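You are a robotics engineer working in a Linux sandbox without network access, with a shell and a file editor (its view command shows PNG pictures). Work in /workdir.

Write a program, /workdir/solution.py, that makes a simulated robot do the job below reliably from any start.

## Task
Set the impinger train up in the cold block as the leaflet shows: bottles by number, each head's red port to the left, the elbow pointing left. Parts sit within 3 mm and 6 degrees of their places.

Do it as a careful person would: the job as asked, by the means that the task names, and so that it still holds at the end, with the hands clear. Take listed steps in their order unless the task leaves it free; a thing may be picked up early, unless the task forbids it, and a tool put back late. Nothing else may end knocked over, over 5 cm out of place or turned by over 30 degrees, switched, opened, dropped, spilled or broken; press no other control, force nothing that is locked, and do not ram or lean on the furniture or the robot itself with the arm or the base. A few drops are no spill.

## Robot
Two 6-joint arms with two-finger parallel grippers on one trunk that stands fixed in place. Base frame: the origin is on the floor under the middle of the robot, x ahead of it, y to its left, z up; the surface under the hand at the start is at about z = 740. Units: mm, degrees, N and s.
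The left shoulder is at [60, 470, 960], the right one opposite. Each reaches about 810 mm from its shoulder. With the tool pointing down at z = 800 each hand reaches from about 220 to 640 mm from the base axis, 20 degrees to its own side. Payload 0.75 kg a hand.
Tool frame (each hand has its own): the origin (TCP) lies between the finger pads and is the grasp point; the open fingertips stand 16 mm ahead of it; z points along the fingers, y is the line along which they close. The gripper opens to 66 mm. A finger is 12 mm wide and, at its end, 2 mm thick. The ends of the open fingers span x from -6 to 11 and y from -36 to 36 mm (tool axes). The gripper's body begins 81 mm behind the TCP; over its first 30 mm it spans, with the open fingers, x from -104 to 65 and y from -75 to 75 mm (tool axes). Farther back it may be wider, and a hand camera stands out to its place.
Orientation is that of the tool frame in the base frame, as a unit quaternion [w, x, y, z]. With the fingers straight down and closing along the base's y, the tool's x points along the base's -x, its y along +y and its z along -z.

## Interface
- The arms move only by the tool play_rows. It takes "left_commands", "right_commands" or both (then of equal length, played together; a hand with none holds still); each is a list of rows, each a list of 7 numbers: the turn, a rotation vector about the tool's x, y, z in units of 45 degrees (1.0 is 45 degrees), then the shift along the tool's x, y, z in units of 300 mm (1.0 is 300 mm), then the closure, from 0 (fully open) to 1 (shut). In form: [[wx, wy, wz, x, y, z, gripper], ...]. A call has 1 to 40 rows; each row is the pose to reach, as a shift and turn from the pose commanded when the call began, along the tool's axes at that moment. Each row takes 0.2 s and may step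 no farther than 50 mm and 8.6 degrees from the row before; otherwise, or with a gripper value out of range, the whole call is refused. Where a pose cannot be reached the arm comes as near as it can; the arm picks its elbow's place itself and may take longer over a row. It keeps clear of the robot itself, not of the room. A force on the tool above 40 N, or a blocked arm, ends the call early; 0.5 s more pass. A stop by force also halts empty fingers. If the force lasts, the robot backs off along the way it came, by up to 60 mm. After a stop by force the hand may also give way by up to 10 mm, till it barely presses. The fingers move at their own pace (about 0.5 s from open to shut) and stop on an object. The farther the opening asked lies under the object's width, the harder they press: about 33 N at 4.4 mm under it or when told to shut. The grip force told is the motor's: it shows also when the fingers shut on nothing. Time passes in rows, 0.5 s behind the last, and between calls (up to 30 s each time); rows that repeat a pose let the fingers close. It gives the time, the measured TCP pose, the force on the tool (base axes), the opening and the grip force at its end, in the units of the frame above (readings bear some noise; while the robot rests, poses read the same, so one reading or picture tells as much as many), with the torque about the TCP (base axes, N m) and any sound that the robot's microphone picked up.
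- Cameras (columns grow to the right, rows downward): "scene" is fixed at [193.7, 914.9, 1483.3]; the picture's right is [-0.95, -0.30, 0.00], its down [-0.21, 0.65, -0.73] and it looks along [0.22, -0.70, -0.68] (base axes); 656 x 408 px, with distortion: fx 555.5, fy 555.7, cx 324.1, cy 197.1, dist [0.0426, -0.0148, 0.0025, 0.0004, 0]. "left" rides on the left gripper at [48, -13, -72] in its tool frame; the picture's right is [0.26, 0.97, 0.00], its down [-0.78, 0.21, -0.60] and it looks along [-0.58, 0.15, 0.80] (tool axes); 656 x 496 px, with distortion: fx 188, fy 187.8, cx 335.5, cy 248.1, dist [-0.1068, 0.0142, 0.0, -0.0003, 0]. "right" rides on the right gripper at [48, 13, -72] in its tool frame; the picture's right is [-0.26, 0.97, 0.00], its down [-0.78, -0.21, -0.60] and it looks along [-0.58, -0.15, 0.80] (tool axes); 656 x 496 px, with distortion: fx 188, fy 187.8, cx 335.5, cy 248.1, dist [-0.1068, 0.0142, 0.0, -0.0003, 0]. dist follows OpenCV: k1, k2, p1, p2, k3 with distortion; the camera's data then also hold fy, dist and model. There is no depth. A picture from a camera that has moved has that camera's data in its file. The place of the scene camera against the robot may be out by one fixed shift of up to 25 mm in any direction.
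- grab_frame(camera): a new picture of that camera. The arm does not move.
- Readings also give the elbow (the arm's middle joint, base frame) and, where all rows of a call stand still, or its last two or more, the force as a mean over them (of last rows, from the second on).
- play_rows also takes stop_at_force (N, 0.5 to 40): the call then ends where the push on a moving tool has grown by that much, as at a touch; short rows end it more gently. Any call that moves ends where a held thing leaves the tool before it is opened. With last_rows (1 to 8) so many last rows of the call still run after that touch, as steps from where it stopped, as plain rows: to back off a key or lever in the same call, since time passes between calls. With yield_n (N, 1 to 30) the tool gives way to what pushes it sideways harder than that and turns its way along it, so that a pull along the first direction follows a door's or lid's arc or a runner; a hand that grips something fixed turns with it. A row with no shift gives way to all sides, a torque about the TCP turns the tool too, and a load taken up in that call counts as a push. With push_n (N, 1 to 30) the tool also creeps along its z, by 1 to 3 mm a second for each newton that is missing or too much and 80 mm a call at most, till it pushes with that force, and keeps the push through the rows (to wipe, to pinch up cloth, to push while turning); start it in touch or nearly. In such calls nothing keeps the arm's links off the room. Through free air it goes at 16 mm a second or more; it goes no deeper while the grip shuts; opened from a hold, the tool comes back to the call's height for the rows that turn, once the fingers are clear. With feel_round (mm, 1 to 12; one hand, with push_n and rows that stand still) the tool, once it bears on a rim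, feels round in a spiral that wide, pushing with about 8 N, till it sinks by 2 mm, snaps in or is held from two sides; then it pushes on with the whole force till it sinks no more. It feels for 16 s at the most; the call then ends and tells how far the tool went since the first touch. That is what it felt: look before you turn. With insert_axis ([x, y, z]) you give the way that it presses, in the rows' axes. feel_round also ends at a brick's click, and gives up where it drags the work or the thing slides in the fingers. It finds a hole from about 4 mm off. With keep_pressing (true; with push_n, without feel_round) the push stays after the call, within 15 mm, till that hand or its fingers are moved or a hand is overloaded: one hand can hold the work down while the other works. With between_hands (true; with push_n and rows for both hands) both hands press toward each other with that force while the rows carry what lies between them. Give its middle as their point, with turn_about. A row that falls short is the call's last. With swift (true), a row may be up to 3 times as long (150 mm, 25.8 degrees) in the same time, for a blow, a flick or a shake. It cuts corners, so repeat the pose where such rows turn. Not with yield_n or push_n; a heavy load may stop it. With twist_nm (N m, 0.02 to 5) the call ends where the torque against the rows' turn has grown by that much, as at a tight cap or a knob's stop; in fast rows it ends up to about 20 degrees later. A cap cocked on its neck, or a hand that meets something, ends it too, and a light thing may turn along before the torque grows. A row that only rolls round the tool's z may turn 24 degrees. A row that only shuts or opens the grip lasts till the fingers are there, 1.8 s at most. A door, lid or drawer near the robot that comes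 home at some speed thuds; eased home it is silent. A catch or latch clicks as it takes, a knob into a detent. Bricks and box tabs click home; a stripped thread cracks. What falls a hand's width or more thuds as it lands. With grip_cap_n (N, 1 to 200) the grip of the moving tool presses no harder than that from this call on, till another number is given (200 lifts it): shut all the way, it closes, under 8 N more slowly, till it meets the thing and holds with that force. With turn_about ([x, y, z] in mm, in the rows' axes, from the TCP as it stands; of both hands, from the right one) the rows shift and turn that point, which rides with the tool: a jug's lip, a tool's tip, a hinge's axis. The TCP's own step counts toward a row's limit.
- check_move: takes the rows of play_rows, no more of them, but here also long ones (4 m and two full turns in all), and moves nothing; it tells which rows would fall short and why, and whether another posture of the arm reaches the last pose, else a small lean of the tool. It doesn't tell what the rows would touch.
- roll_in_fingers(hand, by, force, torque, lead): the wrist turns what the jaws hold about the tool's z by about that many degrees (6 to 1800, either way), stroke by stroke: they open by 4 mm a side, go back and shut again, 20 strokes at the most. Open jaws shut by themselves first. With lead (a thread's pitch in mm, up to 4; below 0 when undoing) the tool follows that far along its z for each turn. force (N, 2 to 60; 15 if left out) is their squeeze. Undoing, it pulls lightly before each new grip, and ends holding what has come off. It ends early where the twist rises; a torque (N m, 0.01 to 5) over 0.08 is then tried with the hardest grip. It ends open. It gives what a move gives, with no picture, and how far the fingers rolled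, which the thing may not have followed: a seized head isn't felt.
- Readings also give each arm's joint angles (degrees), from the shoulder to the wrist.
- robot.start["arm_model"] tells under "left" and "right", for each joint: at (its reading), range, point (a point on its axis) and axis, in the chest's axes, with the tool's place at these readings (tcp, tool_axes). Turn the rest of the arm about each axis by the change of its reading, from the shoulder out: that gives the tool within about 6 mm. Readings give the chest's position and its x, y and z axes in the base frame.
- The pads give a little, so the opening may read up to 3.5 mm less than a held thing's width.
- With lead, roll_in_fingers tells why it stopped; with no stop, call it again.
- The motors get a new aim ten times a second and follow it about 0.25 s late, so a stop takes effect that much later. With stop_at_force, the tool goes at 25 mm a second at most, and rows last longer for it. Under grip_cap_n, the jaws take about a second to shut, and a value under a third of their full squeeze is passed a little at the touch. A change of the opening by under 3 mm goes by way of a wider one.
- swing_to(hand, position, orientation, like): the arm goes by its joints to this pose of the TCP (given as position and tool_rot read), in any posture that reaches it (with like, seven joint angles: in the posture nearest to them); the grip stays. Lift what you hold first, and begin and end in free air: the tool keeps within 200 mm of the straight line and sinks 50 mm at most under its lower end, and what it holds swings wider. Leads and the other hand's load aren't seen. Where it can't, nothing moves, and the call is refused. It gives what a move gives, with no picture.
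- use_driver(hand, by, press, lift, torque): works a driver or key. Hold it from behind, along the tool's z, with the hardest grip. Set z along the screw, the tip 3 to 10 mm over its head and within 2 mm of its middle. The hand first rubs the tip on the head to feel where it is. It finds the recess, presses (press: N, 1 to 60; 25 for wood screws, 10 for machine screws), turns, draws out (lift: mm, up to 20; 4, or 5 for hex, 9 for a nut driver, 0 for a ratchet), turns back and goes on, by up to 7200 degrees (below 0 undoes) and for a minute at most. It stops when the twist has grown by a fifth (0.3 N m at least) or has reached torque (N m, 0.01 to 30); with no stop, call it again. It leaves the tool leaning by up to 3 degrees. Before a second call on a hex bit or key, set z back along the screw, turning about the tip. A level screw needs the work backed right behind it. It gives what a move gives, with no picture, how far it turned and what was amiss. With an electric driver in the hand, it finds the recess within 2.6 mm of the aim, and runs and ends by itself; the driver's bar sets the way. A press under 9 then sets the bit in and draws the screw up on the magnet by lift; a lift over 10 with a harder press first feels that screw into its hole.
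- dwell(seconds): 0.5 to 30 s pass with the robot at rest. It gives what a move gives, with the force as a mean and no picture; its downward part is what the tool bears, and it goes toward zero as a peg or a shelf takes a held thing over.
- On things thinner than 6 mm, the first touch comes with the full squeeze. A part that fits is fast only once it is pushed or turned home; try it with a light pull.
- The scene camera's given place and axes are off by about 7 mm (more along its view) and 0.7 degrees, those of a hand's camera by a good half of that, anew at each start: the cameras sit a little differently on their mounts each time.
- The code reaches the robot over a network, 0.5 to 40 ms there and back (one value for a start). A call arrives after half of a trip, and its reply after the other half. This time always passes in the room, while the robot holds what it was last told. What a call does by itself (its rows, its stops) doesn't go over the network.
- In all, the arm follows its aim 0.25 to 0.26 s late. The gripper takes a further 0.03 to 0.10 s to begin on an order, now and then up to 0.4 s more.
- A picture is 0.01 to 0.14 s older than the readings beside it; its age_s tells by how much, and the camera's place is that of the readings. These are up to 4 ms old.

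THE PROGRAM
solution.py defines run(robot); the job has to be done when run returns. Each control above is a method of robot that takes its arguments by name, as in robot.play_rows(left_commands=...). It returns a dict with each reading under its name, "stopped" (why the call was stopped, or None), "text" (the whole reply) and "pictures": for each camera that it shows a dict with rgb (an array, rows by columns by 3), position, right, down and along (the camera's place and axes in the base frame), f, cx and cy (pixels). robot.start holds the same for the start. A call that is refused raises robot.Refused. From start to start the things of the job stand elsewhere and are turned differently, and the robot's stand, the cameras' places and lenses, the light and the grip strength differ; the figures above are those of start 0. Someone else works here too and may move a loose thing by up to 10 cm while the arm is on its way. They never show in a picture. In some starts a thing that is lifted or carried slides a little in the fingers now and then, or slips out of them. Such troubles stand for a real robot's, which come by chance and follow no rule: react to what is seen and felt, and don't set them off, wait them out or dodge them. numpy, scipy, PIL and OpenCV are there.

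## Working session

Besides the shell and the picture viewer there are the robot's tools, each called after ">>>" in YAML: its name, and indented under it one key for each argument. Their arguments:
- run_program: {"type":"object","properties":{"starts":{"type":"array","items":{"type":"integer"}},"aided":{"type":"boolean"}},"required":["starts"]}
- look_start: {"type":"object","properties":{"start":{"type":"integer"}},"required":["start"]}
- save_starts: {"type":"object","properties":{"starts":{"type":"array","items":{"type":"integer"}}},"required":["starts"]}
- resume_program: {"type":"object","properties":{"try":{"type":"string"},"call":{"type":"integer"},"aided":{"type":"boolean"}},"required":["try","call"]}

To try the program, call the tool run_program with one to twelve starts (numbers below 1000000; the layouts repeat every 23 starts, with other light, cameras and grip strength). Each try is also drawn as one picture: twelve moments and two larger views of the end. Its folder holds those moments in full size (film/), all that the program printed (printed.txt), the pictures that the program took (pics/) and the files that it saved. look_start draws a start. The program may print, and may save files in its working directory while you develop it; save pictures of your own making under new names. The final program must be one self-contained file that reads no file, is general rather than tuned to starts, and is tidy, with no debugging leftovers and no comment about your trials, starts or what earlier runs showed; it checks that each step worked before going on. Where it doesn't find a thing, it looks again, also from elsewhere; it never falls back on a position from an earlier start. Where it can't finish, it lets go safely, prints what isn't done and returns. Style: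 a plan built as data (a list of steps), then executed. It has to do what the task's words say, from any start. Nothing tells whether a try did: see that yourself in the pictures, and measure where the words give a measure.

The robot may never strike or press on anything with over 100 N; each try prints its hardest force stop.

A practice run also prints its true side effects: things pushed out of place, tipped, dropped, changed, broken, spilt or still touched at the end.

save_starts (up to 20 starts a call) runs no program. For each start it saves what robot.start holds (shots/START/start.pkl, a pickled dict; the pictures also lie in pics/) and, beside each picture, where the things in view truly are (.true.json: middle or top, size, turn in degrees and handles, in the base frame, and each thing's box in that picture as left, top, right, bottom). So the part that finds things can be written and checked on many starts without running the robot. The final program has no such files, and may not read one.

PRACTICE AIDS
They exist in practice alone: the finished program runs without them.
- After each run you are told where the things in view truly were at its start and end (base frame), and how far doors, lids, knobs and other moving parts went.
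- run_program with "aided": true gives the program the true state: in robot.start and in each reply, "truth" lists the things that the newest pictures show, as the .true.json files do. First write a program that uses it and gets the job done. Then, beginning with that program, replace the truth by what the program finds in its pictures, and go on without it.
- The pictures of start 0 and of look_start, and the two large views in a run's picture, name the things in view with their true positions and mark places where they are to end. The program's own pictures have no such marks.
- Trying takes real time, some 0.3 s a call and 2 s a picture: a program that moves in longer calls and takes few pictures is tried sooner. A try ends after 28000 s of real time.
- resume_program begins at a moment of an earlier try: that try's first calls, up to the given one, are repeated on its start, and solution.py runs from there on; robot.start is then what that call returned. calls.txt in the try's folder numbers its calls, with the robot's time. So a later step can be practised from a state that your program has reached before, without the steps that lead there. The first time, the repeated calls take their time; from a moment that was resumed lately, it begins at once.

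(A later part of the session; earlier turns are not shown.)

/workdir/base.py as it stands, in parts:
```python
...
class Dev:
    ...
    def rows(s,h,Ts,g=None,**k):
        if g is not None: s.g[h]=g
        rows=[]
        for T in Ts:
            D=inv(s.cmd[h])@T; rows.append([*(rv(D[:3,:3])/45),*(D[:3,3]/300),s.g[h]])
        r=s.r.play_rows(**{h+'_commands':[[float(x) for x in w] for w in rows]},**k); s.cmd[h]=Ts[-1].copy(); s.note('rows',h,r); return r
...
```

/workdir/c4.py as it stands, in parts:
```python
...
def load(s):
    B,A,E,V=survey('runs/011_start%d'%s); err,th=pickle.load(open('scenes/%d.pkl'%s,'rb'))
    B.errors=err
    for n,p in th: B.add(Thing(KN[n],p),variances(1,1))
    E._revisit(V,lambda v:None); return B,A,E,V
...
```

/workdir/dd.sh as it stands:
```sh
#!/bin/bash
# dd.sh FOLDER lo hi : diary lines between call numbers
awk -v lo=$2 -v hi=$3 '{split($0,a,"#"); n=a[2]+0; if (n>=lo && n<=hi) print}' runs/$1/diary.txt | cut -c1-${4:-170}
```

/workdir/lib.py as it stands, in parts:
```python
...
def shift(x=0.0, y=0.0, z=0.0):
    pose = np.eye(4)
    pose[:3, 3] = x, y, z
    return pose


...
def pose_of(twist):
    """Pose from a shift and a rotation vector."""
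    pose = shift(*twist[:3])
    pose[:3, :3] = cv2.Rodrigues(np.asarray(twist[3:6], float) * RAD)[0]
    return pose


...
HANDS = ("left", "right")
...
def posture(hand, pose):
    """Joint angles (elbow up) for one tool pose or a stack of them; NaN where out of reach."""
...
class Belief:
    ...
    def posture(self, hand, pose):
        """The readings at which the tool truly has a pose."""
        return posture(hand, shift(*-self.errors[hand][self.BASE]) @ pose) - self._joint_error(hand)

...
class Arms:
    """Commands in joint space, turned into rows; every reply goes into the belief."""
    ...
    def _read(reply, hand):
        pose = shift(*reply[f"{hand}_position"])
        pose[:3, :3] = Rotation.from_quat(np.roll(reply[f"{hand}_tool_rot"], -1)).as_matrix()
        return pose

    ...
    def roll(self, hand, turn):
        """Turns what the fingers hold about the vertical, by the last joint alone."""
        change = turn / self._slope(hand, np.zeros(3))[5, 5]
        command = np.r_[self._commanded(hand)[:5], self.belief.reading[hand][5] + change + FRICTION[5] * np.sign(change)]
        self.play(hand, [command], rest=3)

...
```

```bash
cd /workdir && cat src/s90_room.py; cat src/s92_plan.py
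```

```text
# ---------------------------------------------------------------- room to move

FINE, COARSE, FAR = 3.0, 8.0, 25.0


class Room:
    """Obstacles as points on their skins. Gaps to them count up to FAR."""

    def __init__(self, bodies):
        self.points = {spacing: np.vstack([np.zeros((0, 3))] + [
            moved(pose, shape.skin(spacing if shape.size < 120 or spacing == COARSE else 5.0)[0])
            for shape, pose in bodies]) for spacing in (FINE, COARSE)}

    def tree(self):
        return KDTree(self.points[COARSE])

    def gap(self, shape, poses, spacing=FINE):
        """The least distance from the shape to the obstacles, for each of its poses."""
        points, gaps = self.points[spacing], np.full(len(poses), FAR)
        if len(poses):
            centres = moved(poses, shape.middle[None])[:, 0]
            reach, half = shape.size + FAR, shape.high - shape.middle + FAR
            points = points[((points > centres.min(0) - reach) & (points < centres.max(0) + reach)).all(1)]
            for i, pose in enumerate(inverse(poses)):
                local = moved(pose, points)
                beyond = np.abs(local - shape.middle) > half
                near = local[~(beyond[:, 0] | beyond[:, 1] | beyond[:, 2])]
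                if len(near):
                    gaps[i] = min(FAR, shape.distance(near).min())
        return gaps

    def rough_palm_gaps(self, tools):
        """About how far the palm is from the obstacles at each tool pose."""
        distances = self.tree.query(moved(tools, PALM_BALLS[:, :3]), distance_upper_bound=60)[0]
        return (distances - PALM_BALLS[:, 3]).min(1)

    def finger_gaps(self, tools, opening):
        fingers = finger_bulk(round(opening))
        return np.minimum(self.gap(fingers, tools), over_table(fingers, tools) + 4)

    def arm_gaps(self, hand, postures, tools, opening):
        """The fingers' gaps and those of the rest of the arm, the table included."""
        rest = [self.gap(PALM[hand], tools, COARSE), over_table(PALM[hand], tools), off_base(hand, tools),
                self.gap(FOREARM, link_frames(hand, postures)[2], COARSE)]
        return self.finger_gaps(tools, opening), np.min(rest, 0)


def over_table(shape, poses):
    points = shape.skin(COARSE)[0] if shape.rods else np.vstack([corners for corners, _ in shape.hulls])
    return (poses[:, 2, :3] @ points.T).min(1) + poses[:, 2, 3] - TABLE


def off_base(hand, tools):
    """How far a hand keeps from the foot of its own arm."""
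    points = moved(tools, PALM[hand].skin(40.0)[0]) - SHOULDER[hand]
    return np.maximum(norm(points[..., :2], axis=-1) - 125, points[..., 2] - 70).min(1)


def strain(postures):
    """The cost of coming near the joints' limits."""
    room = joint_room(postures)
    return np.where(room < 1, np.inf, 3 * np.maximum(1 - room / 18, 0) ** 2)


def tightness(gaps, scale):
    """The cost of a gap to an obstacle."""
    return np.where(gaps < -4, np.inf, 4 * np.exp(-np.maximum(gaps, -4) / scale))


# ---------------------------------------------------------------- grasps

SQUEEZE = 1.1                  # how far closed fingers may seem to reach into what they hold
WIDE, NARROW = 14.0, 7.0       # by how much the fingers open beyond the width of what they take


@dataclass(eq=False)
class Grasp:
    pose: np.ndarray           # of the tool in the thing's frame
    hold: Hold
    spare: float = WIDE

    @property
    def opening(self):
        return min(self.hold.width + self.spare, OPENING)


class Grasps:
    """All ways in which a hand can hold a kind of thing."""

    def __init__(self, kind):
        self.all, skin = [], Room([(kind.shape, np.eye(4))])
        for hold in kind.holds:
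            frame = shift(*hold.point)
            frame[:3, :3] = frame_along(hold.axis)
            closings = spin(2, np.arange(0, 360, 15)) if hold.round else spin(0, (90, -90))
            poses = (frame @ closings)[:, None] @ spin(1, np.arange(0, 360, 15)) @ shift(-PAD_X, 0, -hold.depth)
            poses = poses.reshape(-1, 4, 4)
            poses = poses[skin.gap(finger_bulk(round(hold.width)), poses) > -SQUEEZE]
            poses = poses[skin.gap(finger_bulk(round(hold.width + NARROW)), poses @ shift(z=-12)) > 1.5]
            poses = poses[np.minimum(*(skin.gap(PALM[hand], poses, COARSE) for hand in HANDS)) > 3]
            self.all += [Grasp(pose, hold) for pose in poses]
        self.poses = np.array([grasp.pose for grasp in self.all])
        self.widths = np.array([grasp.hold.width for grasp in self.all])
        self.flaws = np.array([grasp.hold.flaw for grasp in self.all])
        self.risks = np.array([grasp.hold.risk for grasp in self.all])
        tree = KDTree(self.poses.reshape(-1, 16))
        matches = [tree.query((spin(2, turn) @ self.poses).reshape(-1, 16)) for turn in kind.turns]
        self.twins = np.array([np.where(miss < 0.01, twin, np.arange(len(twin))) for miss, twin in matches])


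def squaring(holds, closing):
    """The turns (rotation vectors) that bring closing lines square to holds, all in the thing's frame."""
    axes, rounds = np.array([h.axis for h in holds]), np.array([h.round for h in holds])
    along_axis = (closing * axes).sum(1, keepdims=True) * axes
    square = np.where(rounds[:, None], closing - along_axis, along_axis)
    return unit(np.cross(closing, square)) * angle_between(closing, square)[:, None]


def askew(holds, poses, spread, rng, plumb):
    """Tool poses at holds, turned at random from the given ones.

    Returns them, what they become as the closing fingers square the thing, and their costs.
    A thing turns most readily about the plumb line, if that is given.
    """
    points, depths = np.array([h.point for h in holds]), np.array([h.depth for h in holds])
    slips = np.c_[rng.uniform(-3, 3, len(holds)), 0 * depths, rng.uniform(0, 1, len(holds)) ** 2 * (12 - depths)]
    turned = poses @ poses_of(np.c_[0 * slips, rng.normal(0, spread, slips.shape)])
    turned[:, :3, 3] = 0
    skews = squaring(holds, turned[:, :3, 1])
    swivel = np.abs(skews @ plumb)
    tilt = np.sqrt(np.maximum((skews ** 2).sum(1) - swivel ** 2, 0))
    turned = turned @ shifts(-slips - np.c_[0 * depths + PAD_X, 0 * depths, depths])
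    costs = np.where((swivel < 45) & (tilt < 20), swivel / 15 + (tilt / 9) ** 2 + norm(slips, axis=1) / 8, np.inf)
    return shifts(points) @ turned, shifts(points) @ poses_of(np.c_[0 * skews, skews]) @ turned, costs


def clear_of(itself, grasp, reach):
    """Whether a hand comes at a grasp without touching the thing, and then has it between the pads alone."""
    coming = reach @ shifts(np.outer((0, -12), Z))
    return (itself.gap(finger_bulk(round(grasp.opening)), coming).min() > 1.5
            and itself.gap(finger_bulk(round(grasp.hold.width)), grasp.pose[None])[0] > -SQUEEZE
            and min(itself.gap(PALM[hand], reach[None], COARSE)[0] for hand in HANDS) > 3)


# Balls (x, y, z, radius) that roughly fill a finger, with y counted from its pad, and the rest of a hand.
FINGER_BALLS = np.array([(3, 2, 11, 4), (3, 4, 0, 7), (2, 7, -14, 10), (1, 10, -30, 14), (1, 14, -52, 19)], float)
PALM_BALLS = np.array([(0, -55, -86, 24), (0, 0, -86, 24), (0, 55, -86, 24), (48, 0, -82, 21), (-50, 0, -107, 30),
                       (-97, 0, -107, 30), (-10, 0, -140, 38)], float)


def hand_balls(grasps):
    """Centres, in the thing's frame, and radii of the balls that fill the hand in each grasp."""
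    finger = FINGER_BALLS + np.array([(0, (g.hold.width + NARROW) / 2, 0, 0) for g in grasps])[:, None]
    balls = np.concatenate([finger, finger * (1, -1, 1, 1), np.tile(PALM_BALLS, (len(grasps), 1, 1))], 1)
    return moved(np.array([g.pose for g in grasps]), balls[..., :3]).astype(np.float32), balls[0, :, 3].astype(np.float32)


def rough_gaps(givers, takers):
    """About how far apart two hands are on one thing, for every pair of their grasps."""
    (first, radii), (second, _) = hand_balls(givers), hand_balls(takers)
    gaps = np.full((len(givers), len(takers)), FAR, np.float32)
    for i, j in itertools.product(range(len(radii)), repeat=2):
        square = (first[:, i] ** 2).sum(1)[:, None] + (second[:, j] ** 2).sum(1) - 2 * first[:, i] @ second[:, j].T
        gaps = np.minimum(gaps, np.sqrt(np.abs(square)) - radii[i] - radii[j])
    return gaps


@functools.lru_cache(maxsize=None)
def grasps_of(kind):
    return grasps_of(BOTTLES[0]) if kind in BOTTLES[1:] else Grasps(kind)


def offers(hand):
    """Tool poses in which a hand may hold a thing out to the other one."""
    places = [(x, y, z) for x, z in ((420, 900), (400, 1000)) for y in (-100, 0, 100)] + [(330, 0, 1000), (400, 0, 1070)]
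    poses = np.array([own_side(hand, *place, heading, pitch, roll) for place in places for heading in (-45, -70, -95)
                      for pitch in (15, 40, 65, 90) for roll in range(0, 360, 30)])
    return poses[joint_room(posture(hand, poses)) > 12]


OFFERS = {hand: offers(hand) for hand in HANDS}


# ---------------------------------------------------------------- the plan

@dataclass(eq=False)
class Step:
    """A part goes onto its anchors, each a point on the block or on the part of an earlier step."""
    title: str
    kind: Kind
    anchors: list
    thing: Thing = None        # the part that has been set there
    done: bool = False


def build_plan():
    red_port, blue_port = (-PORT_X, 0, CAP_HEIGHT), (PORT_X, 0, CAP_HEIGHT)
    packs = [Step(f"ice pack into slot {i + 1}", ICE_PACK, [(None, (*slot, BLOCK_FLOOR))]) for i, slot in enumerate(SLOTS)]
    bottles = [Step(f"bottle {i + 1} into well {i + 1}", kind, [(None, (*well, BLOCK_FLOOR))])
               for i, (kind, well) in enumerate(zip(BOTTLES, WELLS))]
    heads = [Step(f"head onto bottle {i + 1}", HEAD, [(below, (0, 0, BOTTLE_HEIGHT))]) for i, below in enumerate(bottles)]
    bridges = [Step(f"bridge from head {i + 1} to head {i + 2}", BRIDGE, [(heads[i], blue_port), (heads[i + 1], red_port)])
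               for i in range(3)]
    return packs + bottles + heads + bridges + [Step("elbow onto head 1", ELBOW, [(heads[0], red_port)]),
                                                Step("drying tube onto head 4", DRYER, [(heads[3], blue_port)])]


def seat_of(step, block):
    """The pose that a step's part is to have: on its anchors, in line with them or with the block."""
    points = np.array([moved((below.thing if below else block).pose, np.array(point)) for below, point in step.anchors])
    line = points[-1] - points[0] if len(points) > 1 else block.pose[:3, 0]
    return shift(*points.mean(0)) @ spin(2, np.degrees(np.arctan2(line[1], line[0])))


def nominal_seat(step, block):
    """The same by the block alone, as if every part below it sat perfectly."""
    points = [moved(nominal_seat(below, block) if below else block.pose, np.array(point)) for below, point in step.anchors]
    return shift(*np.mean(points, 0) - block.pose[:3, 3]) @ block.pose
```

```bash
cd /workdir && cat src/s4_models.py; grep -n "def \|^[A-Z_]* *=" src/s1_geom.py | cut -c1-150
```

```text
# ---------------------------------------------------------------- the parts and the hands

X, Y, Z = np.eye(3)
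WELLS = [((i - 1.5) * 70, -22.0) for i in range(4)]
SLOTS = [(-70.0, 34.0), (70.0, 34.0)]
BLOCK_FLOOR, BLOCK_TOP = 10.0, 47.0
BOTTLE_HEIGHT, CAP_HEIGHT, PORT_X, STEM_LENGTH = 100.0, 14.0, 12.0, 82.0
RACK_TOP, BAND = 93.0, (59.8, 81.8)
HOVER = 6.0
UPRIGHT, ON_SIDE = np.eye(4), spin(0, 90)
LOW = (6, 13, 21, 30, 40, 50, 62)


@dataclass(eq=False)
class Hold:
    """A spot to pinch: a round one across its axis from any side, a flat one along its axis."""
    point: tuple
    axis: np.ndarray
    width: float
    depth: float = 6.0         # tool z at which the point comes to lie
    round: bool = True
    flaw: float = 0.0          # how much worse it is than the best spot for setting the part in
    risk: float = 0.0          # and for merely carrying it


@dataclass(eq=False)
class Kind:
    name: str
    shape: Shape
    keys: tuple                # the colours by which it is sought
    heights: tuple             # at which they are sought above the table
    count: int = 1
    rests: tuple = (UPRIGHT,)
    holds: tuple = ()
    turns: tuple = (0,)        # turns about z that leave it the same
    way_in: tuple = ()         # stations (x, z) above its seat; it engages HOVER below the last
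    releases: tuple = ((0, 0),)    # heights above its seat, and leans, from which it may be left to slide home


def bottle(name, colour):
    shape = Shape([upright(0, BOTTLE_HEIGHT, 21.17, GLASS), upright(*BAND, 21.2, colour)])
    holds = [Hold((0, 0, z), Z, 42, 3, flaw=flaw) for z, flaw in ((86, 0), (68, 0.3), (42, 9))]
    return Kind(name, shape, (colour,), (25, 40, 55, 65, 75), 1, (UPRIGHT, ON_SIDE), holds, range(0, 360, 15), [(0, 62), (0, 43)])


def bevelled(half, bevel):
    boxes = [box(*[(-h, h) for h in np.array(half) - bevel * (1 - axis)], GREY)[0] for axis in (X, Y, Z)]
    return np.vstack(boxes) + half[2] * Z


def socket(x, colour):
    return upright(0, 18.8, 7.7, colour, x)


BLOCK = Kind("cold block", Shape(
    [rod((*well, 5), (*well, BLOCK_TOP), 24.8, WHITE, "tube") for well in WELLS],
    [box((-150, 150), (-60, 60), (3.8, 9.3), BLUE), box((-150, 150), (-60, 13.5), (3.8, 44.7), BLUE),
     box((-145, 145), (-60.8, -59), (9, 42), PLAIN)]
    + [box((x - 55.5, x + 55.5), (y - 15.4, y + 15.4), (5, 45.4), BLUE) for x, y in SLOTS], 4.0), (BLUE,), (40,))
RACK = Kind("rack", Shape(hulls=[
    box((-148, 148), (-30, 30), (RACK_TOP - 1, RACK_TOP - 0.5), PALE),
    box((-148, 148), (-30, 30), (RACK_TOP - 5, RACK_TOP - 1), GREY), box((-148, 148), (-30, 30), (0, 6), PLAIN)]
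    + [box((143 * s, 148 * s), (-30, 30), (0, RACK_TOP - 1), GREY) for s in (-1, 1)], spacing=5.0),
    (), (RACK_TOP,))
PEGS = [(x, y) for x in (-70, 0, 70) for y in (-23, 23)] + [(140 * s, y * s) for s in (-1, 1) for y in (0, 20)]
BOARD = Kind("peg board", Shape(
    [upright(8, 21, 4, PLAIN, *peg) for peg in PEGS],
    [box((-165, 165), (-45, 45), (7.5, 8), PALE), box((-165, 165), (-45, 45), (0, 7.5), GREY)], 5.0), (), (8,))
BOTTLES = [bottle(f"bottle {i + 1}", colour) for i, colour in enumerate((RED, YELLOW, GREEN, PURPLE))]
ICE_PACK = Kind(
    "ice pack", Shape(hulls=[(bevelled((50, 9.9, 37.5), 1.7), CYAN)], spacing=3.0), (CYAN,), (12, 38, 50), 2,
    (UPRIGHT, ON_SIDE, spin(1, 90)),
    [Hold((x, 0, z), Y, 20, 2, False, abs(x) / 40 + 9 * (z < 50)) for x in (-34, -17, 0, 17, 34) for z in (35, 58)]
    + [Hold((x, 0, 63), Y, 20, 8, False, 2) for x in (-40, 40)],
    (0, 180), [(0, 62), (0, 41.5)], ((0, 0), (23, 0), (23, 7), (23, -7)))
HEAD = Kind(
    "head", Shape([upright(0, CAP_HEIGHT, 21.8, WHITE), upright(-10.2, 0, 17.3, WHITE),
                   upright(-STEM_LENGTH + 1, -10, 2.9, WHITE, -9.2)]
                  + [upright(CAP_HEIGHT, CAP_HEIGHT + height, radius, colour, x) for height, radius in ((11, 4.05), (12, 3.1))
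                     for x, colour in ((-PORT_X, RED), (PORT_X, BLUE))], spacing=1.5),
    (RED, BLUE), LOW + (RACK_TOP + 20, 130), 4, (UPRIGHT, *(spin(1, 82) @ spin(2, np.arange(0, 360, 30)))),
    [Hold((0, 0, 10), Z, 44, 10), Hold((0, 0, 22), X, 32.2, 10, False, 3.5)]
    + [Hold((x, 0, 23), Z, 8.2, 10.5, flaw=3.5, risk=0.5) for x in (-PORT_X, PORT_X)]
    + [Hold((-9.2, 0, z), Z, 6, 9, flaw=9, risk=1) for z in (-26, -45)]
    + [Hold((0, y, 2), Z, 24, 11, False, 99, 4) for y in (-12, 12)],
    way_in=[(5, 100), (5, 86), (2, 34), (0, 16)])
BRIDGE = Kind(
    "bridge", Shape([socket(x, YELLOW) for x in (-23, 23)] + pipe(
        [(23, 0, 18.8)] + arc(12.1, 30.7, 10.9, 0, 90) + arc(-12.1, 30.7, 10.9, 90, 180) + [(-23, 0, 18.8)],
        5.75, YELLOW), spacing=1.5), (YELLOW,), LOW, 3, (UPRIGHT, ON_SIDE),
    [Hold((0, 0, 41.6), X, 11.5)] + [Hold((x, 0, 41.6), Y, 11.5, 8, False, 0.5) for x in (-9, 9)]
    + [Hold((x, 0, 36), Y, 11.5, 8, False, 2) for x in (-21, 21)]
    + [Hold((x, 0, 11), Z, 15.3, 9, flaw=2.5) for x in (-23, 23)],
    (0, 180), [(0, 36), (0, 18)])
ELBOW = Kind(
    "elbow", Shape([socket(0, RED), rod((-5.5, 0, 31.8), (-11.7, 0, 31.8), 5.25, RED),
                    rod((-6.4, 0, 31.8), (-26.4, 0, 31.8), 3.35, RED)]
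                   + pipe([(0, 0, 18.8)] + arc(-6.4, 25.4, 6.4, 0, 90), 5.25, RED), spacing=1.5),
    (RED,), LOW, 1, (UPRIGHT, ON_SIDE, spin(0, -90)),
    [Hold((0, 0, 12), Z, 15.3, 9), Hold((-2.5, 0, 30), Y, 10.5, 9, False, 0.2),
     Hold((-20, 0, 31.8), X, 6.7, 9, flaw=3)],
    way_in=[(0, 36), (0, 18)])
DRYER = Kind(
    "drying tube", Shape([upright(0, 22.1, 8, BLUE), upright(22.1, 61.8, 10.9, ORANGE),
                          upright(61.8, 66.5, 11.3, BLUE), upright(66.5, 79.2, 3.45, BLUE)], spacing=1.5),
    (ORANGE,), LOW, 1, (UPRIGHT, ON_SIDE),
    [Hold((0, 0, 33), Z, 22, 6), Hold((0, 0, 54), Z, 22, 6, flaw=0.2), Hold((0, 0, 11), Z, 16, 9, flaw=1),
     Hold((0, 0, 73), Z, 6.9, 7, flaw=3, risk=2.5)],
    range(0, 360, 15), [(0, 36), (0, 18)])
PARTS = BOTTLES + [ICE_PACK, DRYER, ELBOW, BRIDGE, HEAD]

OPENING = 66.0
PAD_X = 3.0


def wedge(sections, side, opening, colour):
    """A piece of one finger from cross-sections (z, xs, ys), with y counted from the pad."""
    return np.array([(x, side * (y + opening / 2), z) for z, xs, ys in sections for x in xs for y in ys]), colour


@functools.lru_cache(maxsize=8)
def finger_looks(opening):
    """The fingers as their own camera sees them."""
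    tip = (13.9, (-0.9, 9.0), (-0.4, 1.1)), (-16, (-10.5, 15.1), (2.1, 14.5))
    shank = (-12, (-10, 15), (1.3, 14)), (-40, (-19, 21), (3, 30)), (-66, (-24, 26), (3, 34))
    return Shape(hulls=[wedge(piece, side, opening, colour) for side in (-1, 1)
                        for piece, colour in ((tip, BLACK), (shank, PLAIN))], spacing=1.5)


@functools.lru_cache(maxsize=None)
def finger_bulk(opening):
    """The room that the fingers take up at a whole number of mm of opening."""
    finger = (15.5, (-2.5, 8.5), (0, 2)), (-48, (-23, 25), (0, 28)), (-78, (-24, 26), (0, 28))
    return Shape(hulls=[wedge(finger, side, opening, PLAIN) for side in (-1, 1)])


# The gripper's rail, camera, motor and wrist, a little larger than they are.
PALM = {hand: Shape(hulls=[box(*extent, PLAIN) for extent in (
    ((-26, 26), (-79, 79), (-104, -75)), ((20, 69), (-13 * side - 17, -13 * side + 17), (-98, -66)),
    ((-127, -20), (-34, 34), (-135, -80)), ((-49, 30), (-39, 39), (-235, -100)))]) for hand, side in SIDE.items()}
FOREARM = Shape([upright(-30, 300, 42, PLAIN)])
20:RAD = np.pi / 180
21:TABLE = 740.0
30:def shift(x=0.0, y=0.0, z=0.0):
36:def spin(axis, angle):
48:def pose_of(twist):
55:def poses_of(twists):
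61:def shifts(vectors):
65:def twist_of(pose):
69:def inverse(pose):
77:def moved(pose, points):
84:def adjoint(pose):
93:def unit(v):
97:def angle_between(a, b):
101:def frame_along(axis):
110:HANDS = ("left", "right")
111:OTHER = {"left": "right", "right": "left"}
112:SIDE = {"left": 1, "right": -1}
113:SHOULDER = {hand: np.array([60.0, 470.0 * SIDE[hand], 960.0]) for hand in HANDS}
114:JOINT_AXES = (2, 1, 1, 2, 1, 2)
115:LINKS = (shift(), shift(), shift(59.55, 0, 300), shift(z=200), shift(z=100), shift(z=70))
116:WRIST_TO_TCP = 199.75
117:JOINT_LOW = np.array([-100.0, -104, 2, -175, 0, -175])
118:JOINT_HIGH = np.array([100.0, 70, 178, 175, 126, 175])
119:POINTING_DOWN = spin(1, 180)
122:def joint_signs(hand):
126:def link_frames(hand, q):
136:def tool_pose(hand, q):
140:def jacobian(hand, q, point):
148:def posture(hand, pose):
165:def joint_room(q):
```

```bash
cd /workdir && grep -n "=====\|STRAIGHTEN\|INSPECTED\|SEAT\|TROUBLE" runs/020_start1/diary.txt | cut -d: -f2- | cut -c1-190 | tail -62
```

```text
 913.7 #483   SEAT [-0.   0.6  0.1] 1.1 deg
 913.7 #483 ===== bridge from head 1 to head 2 cpu 124
 945.3 #504   SEAT [ 0.3 -0.2  0.5] 0.5 deg
 945.3 #504 ===== bridge from head 2 to head 3 cpu 127
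 997.0 #531   SEAT [ 0.9 -0.3  0.9] 0.4 deg
 997.0 #531 ===== bridge from head 3 to head 4 cpu 131
1039.0 #553 TROUBLE in do the bridge didn't go in
1043.0 #556 ===== bridge from head 3 to head 4 cpu 134
1058.1 #569   SEAT [ 1.1 -0.3  1.4] 0.3 deg
1058.1 #569 ===== elbow onto head 1 cpu 136
1129.7 #613   SEAT [ 1.3 -0.7  0.4] 1.1 deg
1129.7 #613 ===== drying tube onto head 4 cpu 140
1179.7 #644   SEAT [0.1 0.3 0.8] 0.2 deg
1179.7 #644 ===== inspect
1250.1 #667 INSPECTED 1.0/0.4 0.5/180.0 1.1/46.5 1.2/-58.0 1.0/-130.3 1.0/119.9 0.7/0.8 0.6/-2.2 0.5/-4.5 0.7/6.2 1.4/179.9 1.1/179.7 1.4/-180.0 0.9/-0.4 1.4/135.8
1250.1 #667 ===== head onto bottle 3 cpu 148
1250.1 #667 STRAIGHTEN head 4.5
1289.6 #685 TROUBLE in do the head doesn't sit right
1289.6 #685 ===== head onto bottle 3 cpu 151
1289.6 #685 STRAIGHTEN head 4.5
1328.5 #701 TROUBLE in do the head doesn't sit right
1328.5 #701 ===== head onto bottle 3 cpu 155
1328.5 #701 STRAIGHTEN head 5.0
1367.5 #717 ===== head onto bottle 4 cpu 158
1367.5 #717 STRAIGHTEN head -19.9
1424.5 #737 TROUBLE in do the head doesn't sit right
1424.5 #737 ===== head onto bottle 4 cpu 162
1424.5 #737 STRAIGHTEN head 35.5
1496.6 #760 ===== inspect
1640.8 #813 INSPECTED 0.8/0.1 0.4/-179.9 2.2/57.3 1.4/-67.3 0.8/-130.6 1.6/107.7 0.8/-5.3 1.0/-9.5 0.7/-5.3 1.0/11.0 1.1/175.8 1.4/174.8 1.6/172.0 2.2/2.3 3.7/129.2
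1640.8 #813 ===== head onto bottle 1 cpu 177
1640.8 #813 STRAIGHTEN head 5.3
1680.2 #831 ===== head onto bottle 2 cpu 180
1680.2 #831 STRAIGHTEN head 10.8
1734.3 #853 ===== head onto bottle 3 cpu 184
1734.3 #853 STRAIGHTEN head 5.0
1777.9 #873 ===== head onto bottle 4 cpu 187
1777.9 #873 STRAIGHTEN head -11.1
1818.2 #890 ===== bridge from head 3 to head 4 cpu 190
1846.9 #912   SEAT [ 2.8 -0.   2.4] 2.9 deg
1858.9 #918 TROUBLE in do the bridge doesn't sit right
1858.9 #918 ===== bridge from head 3 to head 4 cpu 196
1895.4 #944   SEAT [ 0.3 -0.1  1.1] 0.9 deg
1895.4 #944 ===== drying tube onto head 4 cpu 200
1958.8 #986   SEAT [0.5 0.4 2.4] 0.8 deg
1958.8 #986 ===== inspect
2070.0 #1030 INSPECTED 0.8/0.2 0.5/-180.0 2.1/53.2 1.4/-69.5 0.8/-132.8 1.9/99.3 1.0/-7.0 0.9/-4.6 0.8/7.0 1.1/6.1 0.9/173.2 1.6/176.2 1.9/176.8 3.4/9.2 2.7/111.5
2070.0 #1030 ===== head onto bottle 1 cpu 213
2070.0 #1030 STRAIGHTEN head 7.0
2113.8 #1051 ===== head onto bottle 2 cpu 216
2113.8 #1051 STRAIGHTEN head 6.4
2166.3 #1071 ===== head onto bottle 3 cpu 220
2166.3 #1071 STRAIGHTEN head -5.5
2197.0 #1086 ===== head onto bottle 4 cpu 223
2197.0 #1086 STRAIGHTEN head -6.4
2254.8 #1109 TROUBLE in do the head doesn't sit right
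2254.8 #1109 ===== head onto bottle 4 cpu 226
2254.8 #1109 STRAIGHTEN head 8.1
2314.0 #1129 ===== elbow onto head 1 cpu 229
2355.2 #1156   SEAT [-0.7  1.1  1.3] 2.4 deg
2355.2 #1156 ===== inspect
2423.0 #1186 INSPECTED 1.4/0.3 0.3/-179.8 1.9/62.4 1.4/-67.0 1.0/-131.5 2.1/102.1 0.6/11.6 0.7/-1.4 0.5/-4.5 0.8/1.6 1.8/176.2 1.3/174.1 1.3/174.0 0.9/-0.5 3.5/126.9
```

```bash
cd /workdir && cat y1.py; cat h3.py
```

```text
"""yaw of seated heads, true vs believed, relative to the block, per look"""
import pickle,sys,numpy as np
def yaw(p): return np.degrees(np.arctan2(p[1,0],p[0,0]))
def wrap(a): return (a+180)%360-180
f='runs/'+sys.argv[1]; L=pickle.load(open(f+'/log.pkl','rb')); K=pickle.load(open(f+'/looks.pkl','rb'))
W=[(i-1.5)*70 for i in range(4)]; last=None
for i,hand,pose,grey,things,tool in K:
    T=L[i][2].get('truth') or []
    b=[p for n,p in things if n=='cold block'][0]; tb=[t for t in T if t['name']=='cold block']
    if tb: TB=tb[0]
    row=[]
    for x in W:
        c=(b@[x,-22,110,1])[:3]
        h=[p for n,p in things if n=='head' and np.linalg.norm(p[:2,3]-c[:2])<8 and abs(p[2,3]-c[2])<25]
        t=[t for t in T if t['name']=='impinger head' and np.linalg.norm(np.array(t['centre'][:2])-c[:2])<15 and 815<t['centre'][2]<850]
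        row.append(('%5.1f'%wrap(yaw(h[0])-yaw(b)) if h else '     ')+'/'+('%-3.0f'%wrap(t[0]['yaw']-TB['yaw']) if t else '   '))
    s=' | '.join(row)
    if s.strip(' /|'): print(i,hand[0],s)
import pickle,sys,numpy as np
def truths(folder,name,lo=0,hi=1e9):
    L=pickle.load(open('runs/%s/log.pkl'%folder,'rb')); last=None
    for i,(n,k,r) in enumerate(L):
        if n=='grab_frame' and lo<=i<=hi and 'truth' in r:
            T=r['truth']; T=T['things'] if isinstance(T,dict) else T
            c=sorted((tuple(int(x) for x in t['centre']),int(t.get('tilt',0)),int(t.get('yaw',0))) for t in T if name in t['name'])
            if c!=last: print(i,c)
            last=c
if __name__=='__main__': truths(sys.argv[1],sys.argv[2],*map(int,sys.argv[3:]))
```

```bash
cd /workdir && python y1.py 020_start1 | awk '$1>=483 && $1<=770' | awk '{k=$0; sub(/^[0-9]+ . /,"",k); gsub(/[ -]*[0-9.-]+\//,"/",k); if (k!=last) print; last=k}' | head -70; ./dd.sh 020_start1 667 685
```

```text
483 l   0.7/0   |  -1.6/-1  |  -0.4/0   |   0.9/5  
501 l   3.2/2   |  -4.0/-3  |  -0.3/0   |   1.0/5  
528 r   3.0/2   |  -2.7/-2  |  -0.3/-1  |   1.0/5  
531 r   3.0/2   |  -2.8/-3  |  -1.2/-1  |   1.5/5  
558 r   2.8/2   |  -2.8/-3  |  -2.8/-1  |   4.3/4  
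566 r   2.8/2   |  -2.8/-3  |  -2.9/-2  |   5.5/5  
641 r   1.1/2   |  -2.7/-3  |  -2.8/-2  |   4.5/4  
681 l   0.8/2   |  -2.1/-3  |  -1.5/3   |   6.0/4  
697 l   0.9/2   |  -2.3/-3  |  -0.1/7   |   5.8/4  
713 l   0.9/2   |  -2.6/-3  |   1.5/12  |  19.9/4  
730 l   0.7/2   |  -7.0/-1  |  -0.1/10  | -28.5/-13
753 l  -1.5/2   |  -6.1/-1  |   0.1/6   |   0.8/28 
1250.1 #667   look colk:1.00/61(0.5,0.1) head:0.93/75(0.5,1.0)
1250.1 #667 INSPECTED 1.0/0.4 0.5/180.0 1.1/46.5 1.2/-58.0 1.0/-130.3 1.0/119.9 0.7/0.8 0.6/-2.2 0.5/-4.5 0.7/6.2 1.4/179.9 1.1/179.7 1.4/-180.0 0.9/-0.4 1.4/135.8
1250.1 #667 ===== head onto bottle 3 cpu 148
1250.1 #667 STRAIGHTEN head 4.5
1259.5 #670   look colk:0.99/135(0.4,0.1) head:0.94/46(0.4,1.6)
1263.4 #672   trim 1 [0.9 1.4 1.9] -> [-0.7 -0.2 -0.4] 0.7 deg across 0.7
1263.4 #673   look colk:0.99/80(0.2,0.0) head:0.84/56(0.4,0.7)
1267.1 #675   trim 1 [1.3 1.5 0.9] -> [ 0.  -0.4  0.5] 1.0 deg across 0.4
1269.1 #676   shut 44 42.7
1273.6 #679 confirm head
1278.0 #681   look colk:0.99/81(0.1,0.0) head:0.90/39(0.6,1.0)
1284.1 #683   look colk:0.96/68(0.2,0.0) head:0.85/78(0.5,1.0)
1289.6 #685   look colk:0.98/60(0.3,0.0) head:0.94/78(0.3,3.2)
1289.6 #685 TROUBLE in do the head doesn't sit right
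1289.6 #685 ===== head onto bottle 3 cpu 151
1289.6 #685 STRAIGHTEN head 4.5
```

```bash
cd /workdir && grep -n "===== elbow" runs/020_start13/diary.txt | head -3; awk '/===== elbow/{c++} c>=1 && c<=2' runs/020_start13/diary.txt | cut -c1-170 | head -64; python h3.py 020_start13 elbow | tail -32 | cut -c1-60 | paste - - 
```

```text
360: 974.2 #520 ===== elbow onto head 1 cpu 87
382:1033.2 #552 ===== elbow onto head 1 cpu 89
394:1048.1 #563 ===== elbow onto head 1 cpu 90
 974.2 #520 ===== elbow onto head 1 cpu 87
 974.2 #520 route 4.1 right h2 o21 [ 369. -345.  741.] tilt 0 pitch 41 skew 0 [ 0.  0. 55.]
 986.6 #524   look elbw:1.00/86(0.4,0.1)
 992.4 #527   trim 2 [-0.9 -1.4  0.5] -> [-0.5 -1.  -0.3] 0.1 deg across 1.0
 992.4 #528   look elbw:0.97/76(0.2,0.1)
1001.6 #533   trim 4 [-1.1 -1.9  0. ] -> [-0.8 -1.4  0.5] 0.4 deg across 1.9
1003.7 #534   shut 6.7 5.3
1005.5 #536   look *elbw:0.98/43(3.8,3.5)
1005.5 #536 route 3.3 right h2 o21
1013.6 #538   look *elbw:0.86/43(0.3,0.5) colk:0.89/132(0.3,0.2) head:0.83/139(0.2,0.5)
1017.2 #540   trim 1 [1.3 1.8 9.3] -> [0.3 0.6 2.4] 0.2 deg across 0.4
1017.2 #541   look *elbw:0.87/38(0.3,0.2) colk:0.99/104(0.4,0.1) head:0.96/115(0.2,0.4)
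1017.2 #541   push_home pitch 40 q [ 40.  53.  42.  12.  45. -78.]
1023.4 #544   trim 3 [0.5 1.1 2.2] -> [0.5 0.8 2.9] 0.9 deg across 0.7
1024.9 #545     sink [ 0.8  1.5 -5.  -0.2 -0.4  0.3] F [1.2, 1.3, 0.8] 
1026.1 #546     line [-1.   0.7 -2.  -0.2 -0.   0.2] F [-6.8, -5.7, 4.1] 
1028.4 #548     press 4 [-2.9  5.7  1.2  0.3 -0.4  0.2] F [-4.3, -3.7, 0.0] 
1028.4 #549   look *elbw:?1.00/24(0.0,0.0) colk:0.98/66(0.5,0.0) head:0.73/62(0.4,0.1)
1028.4 #549 TROUBLE in do the elbow has not gone home
1030.0 #550     line [ -0.5   0.8 -13.3   0.3  -0.1  -0. ] F [1.0, 1.3, -2.8] 
1031.2 #551     line [  0.8   0.2 -37.1   0.2  -0.3  -0.1] F [-2.8, -1.6, -1.0] 
1033.2 #552   shut 0 5.2
1033.2 #552 ===== elbow onto head 1 cpu 89
1033.2 #552 route 4.8 right h2 o21
1034.8 #554   look *elbw:?1.00/23(0.0,0.0) colk:0.93/126(0.3,0.1) head:0.86/134(0.2,5.1)
1036.2 #555   trim 0 [0.3 0.3 1.5] -> [0.3 0.3 1.5] 0.3 deg across 0.2
1036.2 #556   look *elbw:?0.60/35(0.0,0.0) colk:0.99/108(0.3,0.0) head:0.93/119(0.2,0.2)
1036.2 #556   push_home pitch 40 q [ 40.  54.  40.  12.  47. -78.]
1042.5 #559   trim 3 [1.  0.6 1.1] -> [0.4 0.3 2.4] 0.2 deg across 0.2
1044.0 #560     sink [-1.5  2.1 -9.6  0.4 -0.2  0.2] F [-6.6, -6.0, 4.7] 
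1044.0 #560 TROUBLE in do the elbow didn't go in
1045.0 #561     line [ -0.4   2.4 -13.4   0.3  -0.3  -0. ] F [4.1, 3.3, -1.8] 
1046.1 #562     line [ -0.1   2.6 -31.8   0.4  -0.2  -0.1] F [-0.6, -0.4, -1.9] 
1048.1 #563   shut 0 5.2
4 [((372, -337, 759), 0, -61)]	536 [((379, -337, 817), 4, -60)]
538 [((586, 14, 912), 1, 102)]	541 [((587, 13, 897), 0, 102)]
549 [((588, 10, 883), 9, 108)]	554 [((586, 15, 912), 9, 108)]
556 [((586, 16, 901), 9, 108)]	565 [((586, 15, 923), 14, 112)]
568 [((586, 18, 902), 15, 112)]	573 [((584, 11, 883), 49, 136)]
578 [((581, 19, 926), 49, 137)]	581 [((580, 19, 911), 50, 138)]
588 [((577, 14, 874), 56, 144)]	593 [((580, 17, 931), 56, 146)]
596 [((579, 19, 913), 56, 147)]	604 [((576, 14, 876), 56, 144)]
609 [((581, 19, 934), 57, 147)]	612 [((579, 18, 914), 57, 147)]
623 [((573, 14, 874), 56, 145)]	632 [((466, -561, 747), 99, -25)]
```

```bash
cd /workdir && awk '/===== head onto bottle 2/{c++} c>=1 && c<=2' runs/020_start10/diary.txt | cut -c1-170 | grep -v "  look" | head -40; grep "push_home\|across [2-9]" runs/020_start10/diary.txt | tail -8 | cut -c1-150
```

```text
 799.1 #355 ===== head onto bottle 2 cpu 118
 799.1 #355 route 2.9 right h0 o58 [ 506. -114.  833.] tilt 1 pitch 45 skew 0 [  0.  -5. 100.]
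 820.5 #364   trim 4 [-3.3  0.7  0.3] -> [-2.9  1.  -1.5] 1.2 deg across 2.9
 830.0 #370   trim 4 [-4.2  1.1  0.9] -> [-1.8 -0.6 -0. ] 2.1 deg across 1.9
 832.3 #371   shut 44 42.1
 837.4 #376 route 0.8 right h0 o58
 850.0 #382   trim 3 [-4.9  2.4  2.8] -> [-2.7  3.1  0.6] 1.5 deg across 4.1
 858.1 #387   trim 3 [-4.2  2.   4. ] -> [-3.7  2.3  0.8] 0.9 deg across 4.4
 865.3 #392   trim 3 [-5.4  0.2  0.5] -> [-3.5  2.   0.8] 1.2 deg across 4.1
 865.3 #393   push_home pitch 45 q [ 56.  51.  54.  17.  34. -26.]
 885.0 #403   trim 10 [-2.5  3.4  3.5] -> [-3.   1.9  1.4] 1.0 deg across 3.6
 885.0 #403 TROUBLE in do the head can't be lined up
 885.9 #404     line [ -1.3  -0.4 -14.1  -0.2  -2.3   1.4] F [4.7, 5.8, -1.5] 
 887.0 #405     line [ -0.6   2.7 -26.5   0.1  -2.5   1.2] F [4.9, 6.5, -0.9] 
 888.7 #406     line [  0.3   6.7 -78.1   0.5  -2.8   1.2] F [-0.7, -0.7, -3.2] 
 889.9 #407     line [ -1.8   6.3 -94.9   0.7  -0.3   1.9] F [3.4, 3.2, -2.1] 
 891.8 #408   shut 0 42.2
 891.8 #408 ===== head onto bottle 2 cpu 125
 891.8 #408 route 2.3 right h0 o58
 901.0 #414   trim 3 [-2.8  2.1 -3.1] -> [-2.2  0.8 -0.5] 1.7 deg across 2.3
 909.1 #419   trim 3 [-3.9  2.1  4.5] -> [-3.6  1.9 -0.7] 0.8 deg across 4.0
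 912.5 #422   trim 1 [-3.7  0.1  4.1] -> [-1.4  0.   0.5] 1.4 deg across 1.4
 912.5 #423   push_home pitch 45 q [ 57.  50.  55.  17.  33. -28.]
 932.1 #433   trim 10 [-0.7  0.9  0.6] -> [-2.   2.6  2. ] 1.4 deg across 3.1
 932.1 #433 TROUBLE in do the head can't be lined up
 933.0 #434     line [ -3.7   1.2 -11.8   0.5  -0.3   0. ] F [5.1, 6.5, -1.4] 
 934.1 #435     line [ -1.1   3.2 -27.4   0.5  -0.5  -0. ] F [5.3, 6.9, -1.9] 
 935.9 #436     line [ -1.4   4.9 -80.9   0.4  -0.8   0. ] F [-0.6, 0.0, -3.1] 
 937.0 #437     line [ -1.7   4.8 -94.3   0.3  -0.7   0.1] F [2.2, 2.7, -3.0] 
 938.9 #438   shut 0 42.2
1062.1 #517   push_home pitch 46 q [ 56.  49.  58.  21.  30. -31.]
1081.8 #527   trim 10 [-2.4  3.1  1.7] -> [-2.7  2.4  1.9] 0.8 deg across 3.5
1097.8 #538   trim 3 [-3.8  2.8  2.8] -> [-2.2  2.6 -1.3] 1.1 deg across 3.4
1105.8 #543   trim 3 [-2.2  1.9  3.2] -> [-3.2  2.5 -0.7] 1.2 deg across 4.1
1113.1 #548   trim 3 [-4.6  1.8  2.5] -> [-3.9  1.2 -0.6] 0.8 deg across 4.0
1113.1 #549   push_home pitch 46 q [ 56.  49.  57.  22.  30. -32.]
1132.7 #559   trim 10 [-3.3  2.1 -0.3] -> [-1.9  1.8 -1.3] 1.1 deg across 2.6
1149.0 #566   trim 0 [-1.6  0.8  0.5] -> [-1.6  0.8  0.5] 0.7 deg across 2.0
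```

```bash
cd /workdir && cat src/dev_rec.py | head -30; cat > w2.py <<'E'
"""joint commands (reconstructed) against readings"""
import pickle,sys,numpy as np
from lib import *
def chain(folder):
    L=pickle.load(open('runs/%s/log.pkl'%folder,'rb')); cmd={h:None for h in HANDS}; out=[]
    for i,(n,k,r) in enumerate(L):
        if n=='swing_to':
            P=shift(*k['position']); P[:3,:3]=Rotation.from_quat(np.roll(k['orientation'],-1)).as_matrix(); cmd[k['hand']]=P
        if n=='play_rows':
            h='left' if 'left_commands' in k else 'right'; rows=np.array(k[h+'_commands'])
            if cmd[h] is None: continue
            qs=np.array([posture(h,cmd[h]@pose_of(np.r_[w[3:6]*300,w[:3]*45])) for w in rows]); w=rows[-1]
            cmd[h]=cmd[h]@pose_of(np.r_[w[3:6]*300,w[:3]*45])
            if r['stopped'] or len(k)>1 or 'out of reach' in r['text']: cmd[h]=None; continue
            out.append((i,h,qs,posture(h,Arms._read(r,h)),r[h+'_width']))
    return out
if __name__=='__main__':
    np.set_printoptions(suppress=True,precision=2,linewidth=160)
    for i,h,qs,q,w in chain(sys.argv[1]):
        if int(sys.argv[2])<=i<=int(sys.argv[3]): print(i,h,len(qs),qs[-1],q-qs[-1])
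E
python w2.py 020_start10 384 407
```

```text
# ======================= development only
import pickle, time, os
np.set_printoptions(suppress=True, precision=2, linewidth=170)


class Recorder:
    def __init__(self, robot):
        self._r, self.start, self.Refused, self.log, self.last, self.truth = robot, robot.start, robot.Refused, [], dict(robot.start), {}
        self.keep('start', {}, robot.start)

    def keep(self, name, k, r):
        s = {a: b for a, b in r.items() if a != 'pictures'}
        s['pictures'] = {c: {a: b for a, b in p.items() if a != 'rgb'} for c, p in (r.get('pictures') or {}).items()}
        self.last.update(s); self.log.append((name, k, s))

    def __getattr__(self, name):
        def call(**k):
            if self.last['t'] > 2600: raise TimeoutError('dev time limit')
            try: r = getattr(self._r, name)(**k)
            except self.Refused as e:
                self.log.append((name, k, {'refused': str(e)})); raise
            self.keep(name, k, r); return r
        return call

    def save(self): pickle.dump(self.log, open('log.pkl', 'wb'))
384 right 7 [ 56.88  47.86  55.43  17.54  33.35 -25.48] [-0.65  1.2  -0.93 -0.37  1.03  0.2 ]
385 right 7 [ 56.23  46.66  53.85  18.99  34.84 -26.53] [-0.44  2.39 -0.01  0.32  0.85 -0.47]
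386 right 7 [ 56.67  46.67  54.24  18.05  34.85 -25.79] [-0.69  2.35 -0.32  0.23  0.66 -0.26]
387 right 7 [ 56.74  46.65  54.26  17.68  34.8  -25.4 ] [-0.67  2.28 -0.2   0.15  0.5  -0.43]
389 right 3 [ 56.96  49.47  55.91  18.36  31.25 -26.47] [-0.66  1.17 -1.27 -0.23  0.84  0.13]
390 right 7 [ 56.31  49.39  53.99  19.8   33.08 -27.56] [-0.13  1.45 -0.09 -0.29  0.99  0.21]
391 right 7 [ 56.78  48.36  54.43  18.49  33.13 -26.42] [-0.57  2.46 -0.59 -0.36  0.71  0.02]
392 right 7 [ 56.86  48.36  54.38  18.04  33.16 -25.94] [-0.54  2.35 -0.35 -0.49  0.6   0.16]
394 right 7 [ 57.16  48.01  54.73  16.83  32.22 -27.03] [-0.55  2.63 -0.29 -0.14  0.34 -0.14]
395 right 7 [ 57.16  47.89  55.08  16.96  31.79 -27.2 ] [-0.55  2.71 -0.36  0.04  0.4   0.13]
396 right 7 [ 57.17  47.83  55.24  17.04  31.6  -27.28] [-0.53  2.71 -0.44 -0.3   0.59  0.03]
397 right 7 [ 56.64  48.1   54.15  18.34  32.44 -28.43] [-0.22  2.37  0.35  0.23  0.44 -0.14]
398 right 7 [ 57.09  47.87  55.17  17.52  31.72 -27.78] [-0.34  2.51  0.06 -0.53  0.37  0.42]
399 right 7 [ 56.75  47.93  54.58  17.99  31.87 -28.12] [-0.12  2.47  0.13 -0.25  0.31  0.08]
400 right 7 [ 56.63  48.24  54.06  18.38  32.54 -28.47] [-0.17  2.12  0.4  -0.07  0.29 -0.06]
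401 right 7 [ 57.1   47.87  55.16  17.48  31.72 -27.72] [-0.55  2.54 -0.49  0.09  0.83 -0.43]
402 right 7 [ 57.13  47.84  55.24  17.33  31.61 -27.56] [-0.56  2.47 -0.33  0.05  0.77 -0.13]
403 right 7 [ 57.15  47.79  55.36  17.27  31.45 -27.49] [-0.6   2.51 -0.55  0.01  0.84 -0.42]
404 right 2 [ 56.86  47.8   55.95  18.43  31.21 -25.98] [-0.23  2.46 -0.77 -0.29  0.52  0.09]
405 right 3 [ 56.62  46.1   55.47  17.36  33.43 -24.95] [-0.17  2.8  -0.28  0.44  0.06 -0.61]
406 right 6 [ 56.5   42.9   50.45  14.78  40.43 -21.69] [-0.21  2.76  0.58  0.24  0.65 -0.24]
407 right 3 [ 57.42  41.94  49.55  11.25  41.02 -19.26] [-0.47  2.58  0.68 -0.    0.37 -0.32]
```

```bash
cd /workdir && cat > w3.py <<'E'
from w2 import *
np.set_printoptions(suppress=True,precision=2,linewidth=160)
for f in sys.argv[1:]:
    L=pickle.load(open('runs/%s/log.pkl'%f,'rb'))
    stops=[i for i,(n,k,r) in enumerate(L) if r.get('stopped') or (n=='play_rows' and len(k)>1)]
    C=chain(f); print(f,'stops',[(i,list(L[i][1])[0][0],'feel' if len(L[i][1])>1 else 'stop') for i in stops])
    edges=[0]+stops+[1e9]
    for h in HANDS:
        for a,b in zip(edges,edges[1:]):
            R=np.array([q-qs[-1] for i,hh,qs,q,w in C if hh==h and a<i<b])
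            if len(R)>12: print('  ',h,a,len(R),(np.percentile(R,8,0)+np.percentile(R,92,0))/2,(np.percentile(R,92,0)-np.percentile(R,8,0))/2)
E
python w3.py 020_start10 020_start1 020_start13 020_start5 020_start9 020_start2
```

```text
020_start10 stops [(208, 'l', 'stop')]
   left 0 87 [ 0.15  1.05  0.7  -0.09  0.02  0.01] [0.27 0.9  0.73 0.3  0.34 0.5 ]
   left 208 107 [ 0.02  0.73  0.42  0.04  0.08 -0.08] [0.21 0.66 0.57 0.34 0.35 0.49]
   right 0 42 [ 0.14  0.64  0.68  0.01  0.24 -0.09] [0.31 0.51 0.74 0.43 0.45 0.39]
   right 208 186 [-0.37  1.94 -0.14 -0.05  0.61 -0.11] [0.29 0.85 0.54 0.42 0.47 0.44]
020_start1 stops []
   left 0 653 [ 0.08  1.22  0.28 -0.12  0.18  0.1 ] [0.26 0.99 0.6  0.43 0.43 0.47]
   right 0 173 [ 0.04  1.21  0.61 -0.02 -0.01 -0.03] [0.28 0.97 0.66 0.52 0.4  0.59]
020_start13 stops [(109, 'l', 'feel')]
   left 0 68 [-0.01  1.17  0.53  0.01  0.09 -0.1 ] [0.19 1.13 0.66 0.38 0.44 0.38]
   left 109 217 [-0.02  1.    0.37 -0.04  0.04  0.01] [0.27 0.81 0.59 0.43 0.46 0.42]
   right 109 175 [ 0.02  1.26  0.71  0.06 -0.01 -0.04] [0.27 1.03 0.66 0.46 0.41 0.46]
020_start5 stops [(122, 'l', 'stop')]
   left 0 61 [ 0.09  1.22  0.71 -0.34  0.09  0.43] [0.33 1.11 0.83 1.06 0.45 1.02]
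   left 122 39 [ 0.06  1.14  0.37 -0.02  0.1   0.07] [0.17 1.12 0.73 0.55 0.5  0.48]
   right 0 19 [ 0.32  0.55  0.82 -0.07  0.04  0.03] [0.52 0.45 0.72 0.39 0.33 0.49]
020_start9 stops []
   left 0 98 [ 0.03  1.35  0.42 -0.15  0.06 -0.  ] [0.33 1.06 0.6  0.43 0.39 0.59]
   right 0 301 [-0.01  1.23  0.63  0.02 -0.03 -0.14] [0.27 1.   0.7  0.51 0.39 0.58]
020_start2 stops []
   left 0 268 [ 0.07  1.06  0.64 -0.04 -0.07 -0.03] [0.35 0.99 0.69 0.42 0.41 0.47]
   right 0 170 [ 0.08  1.08  0.62 -0.1  -0.04  0.1 ] [0.3  0.99 0.59 0.45 0.42 0.56]
```

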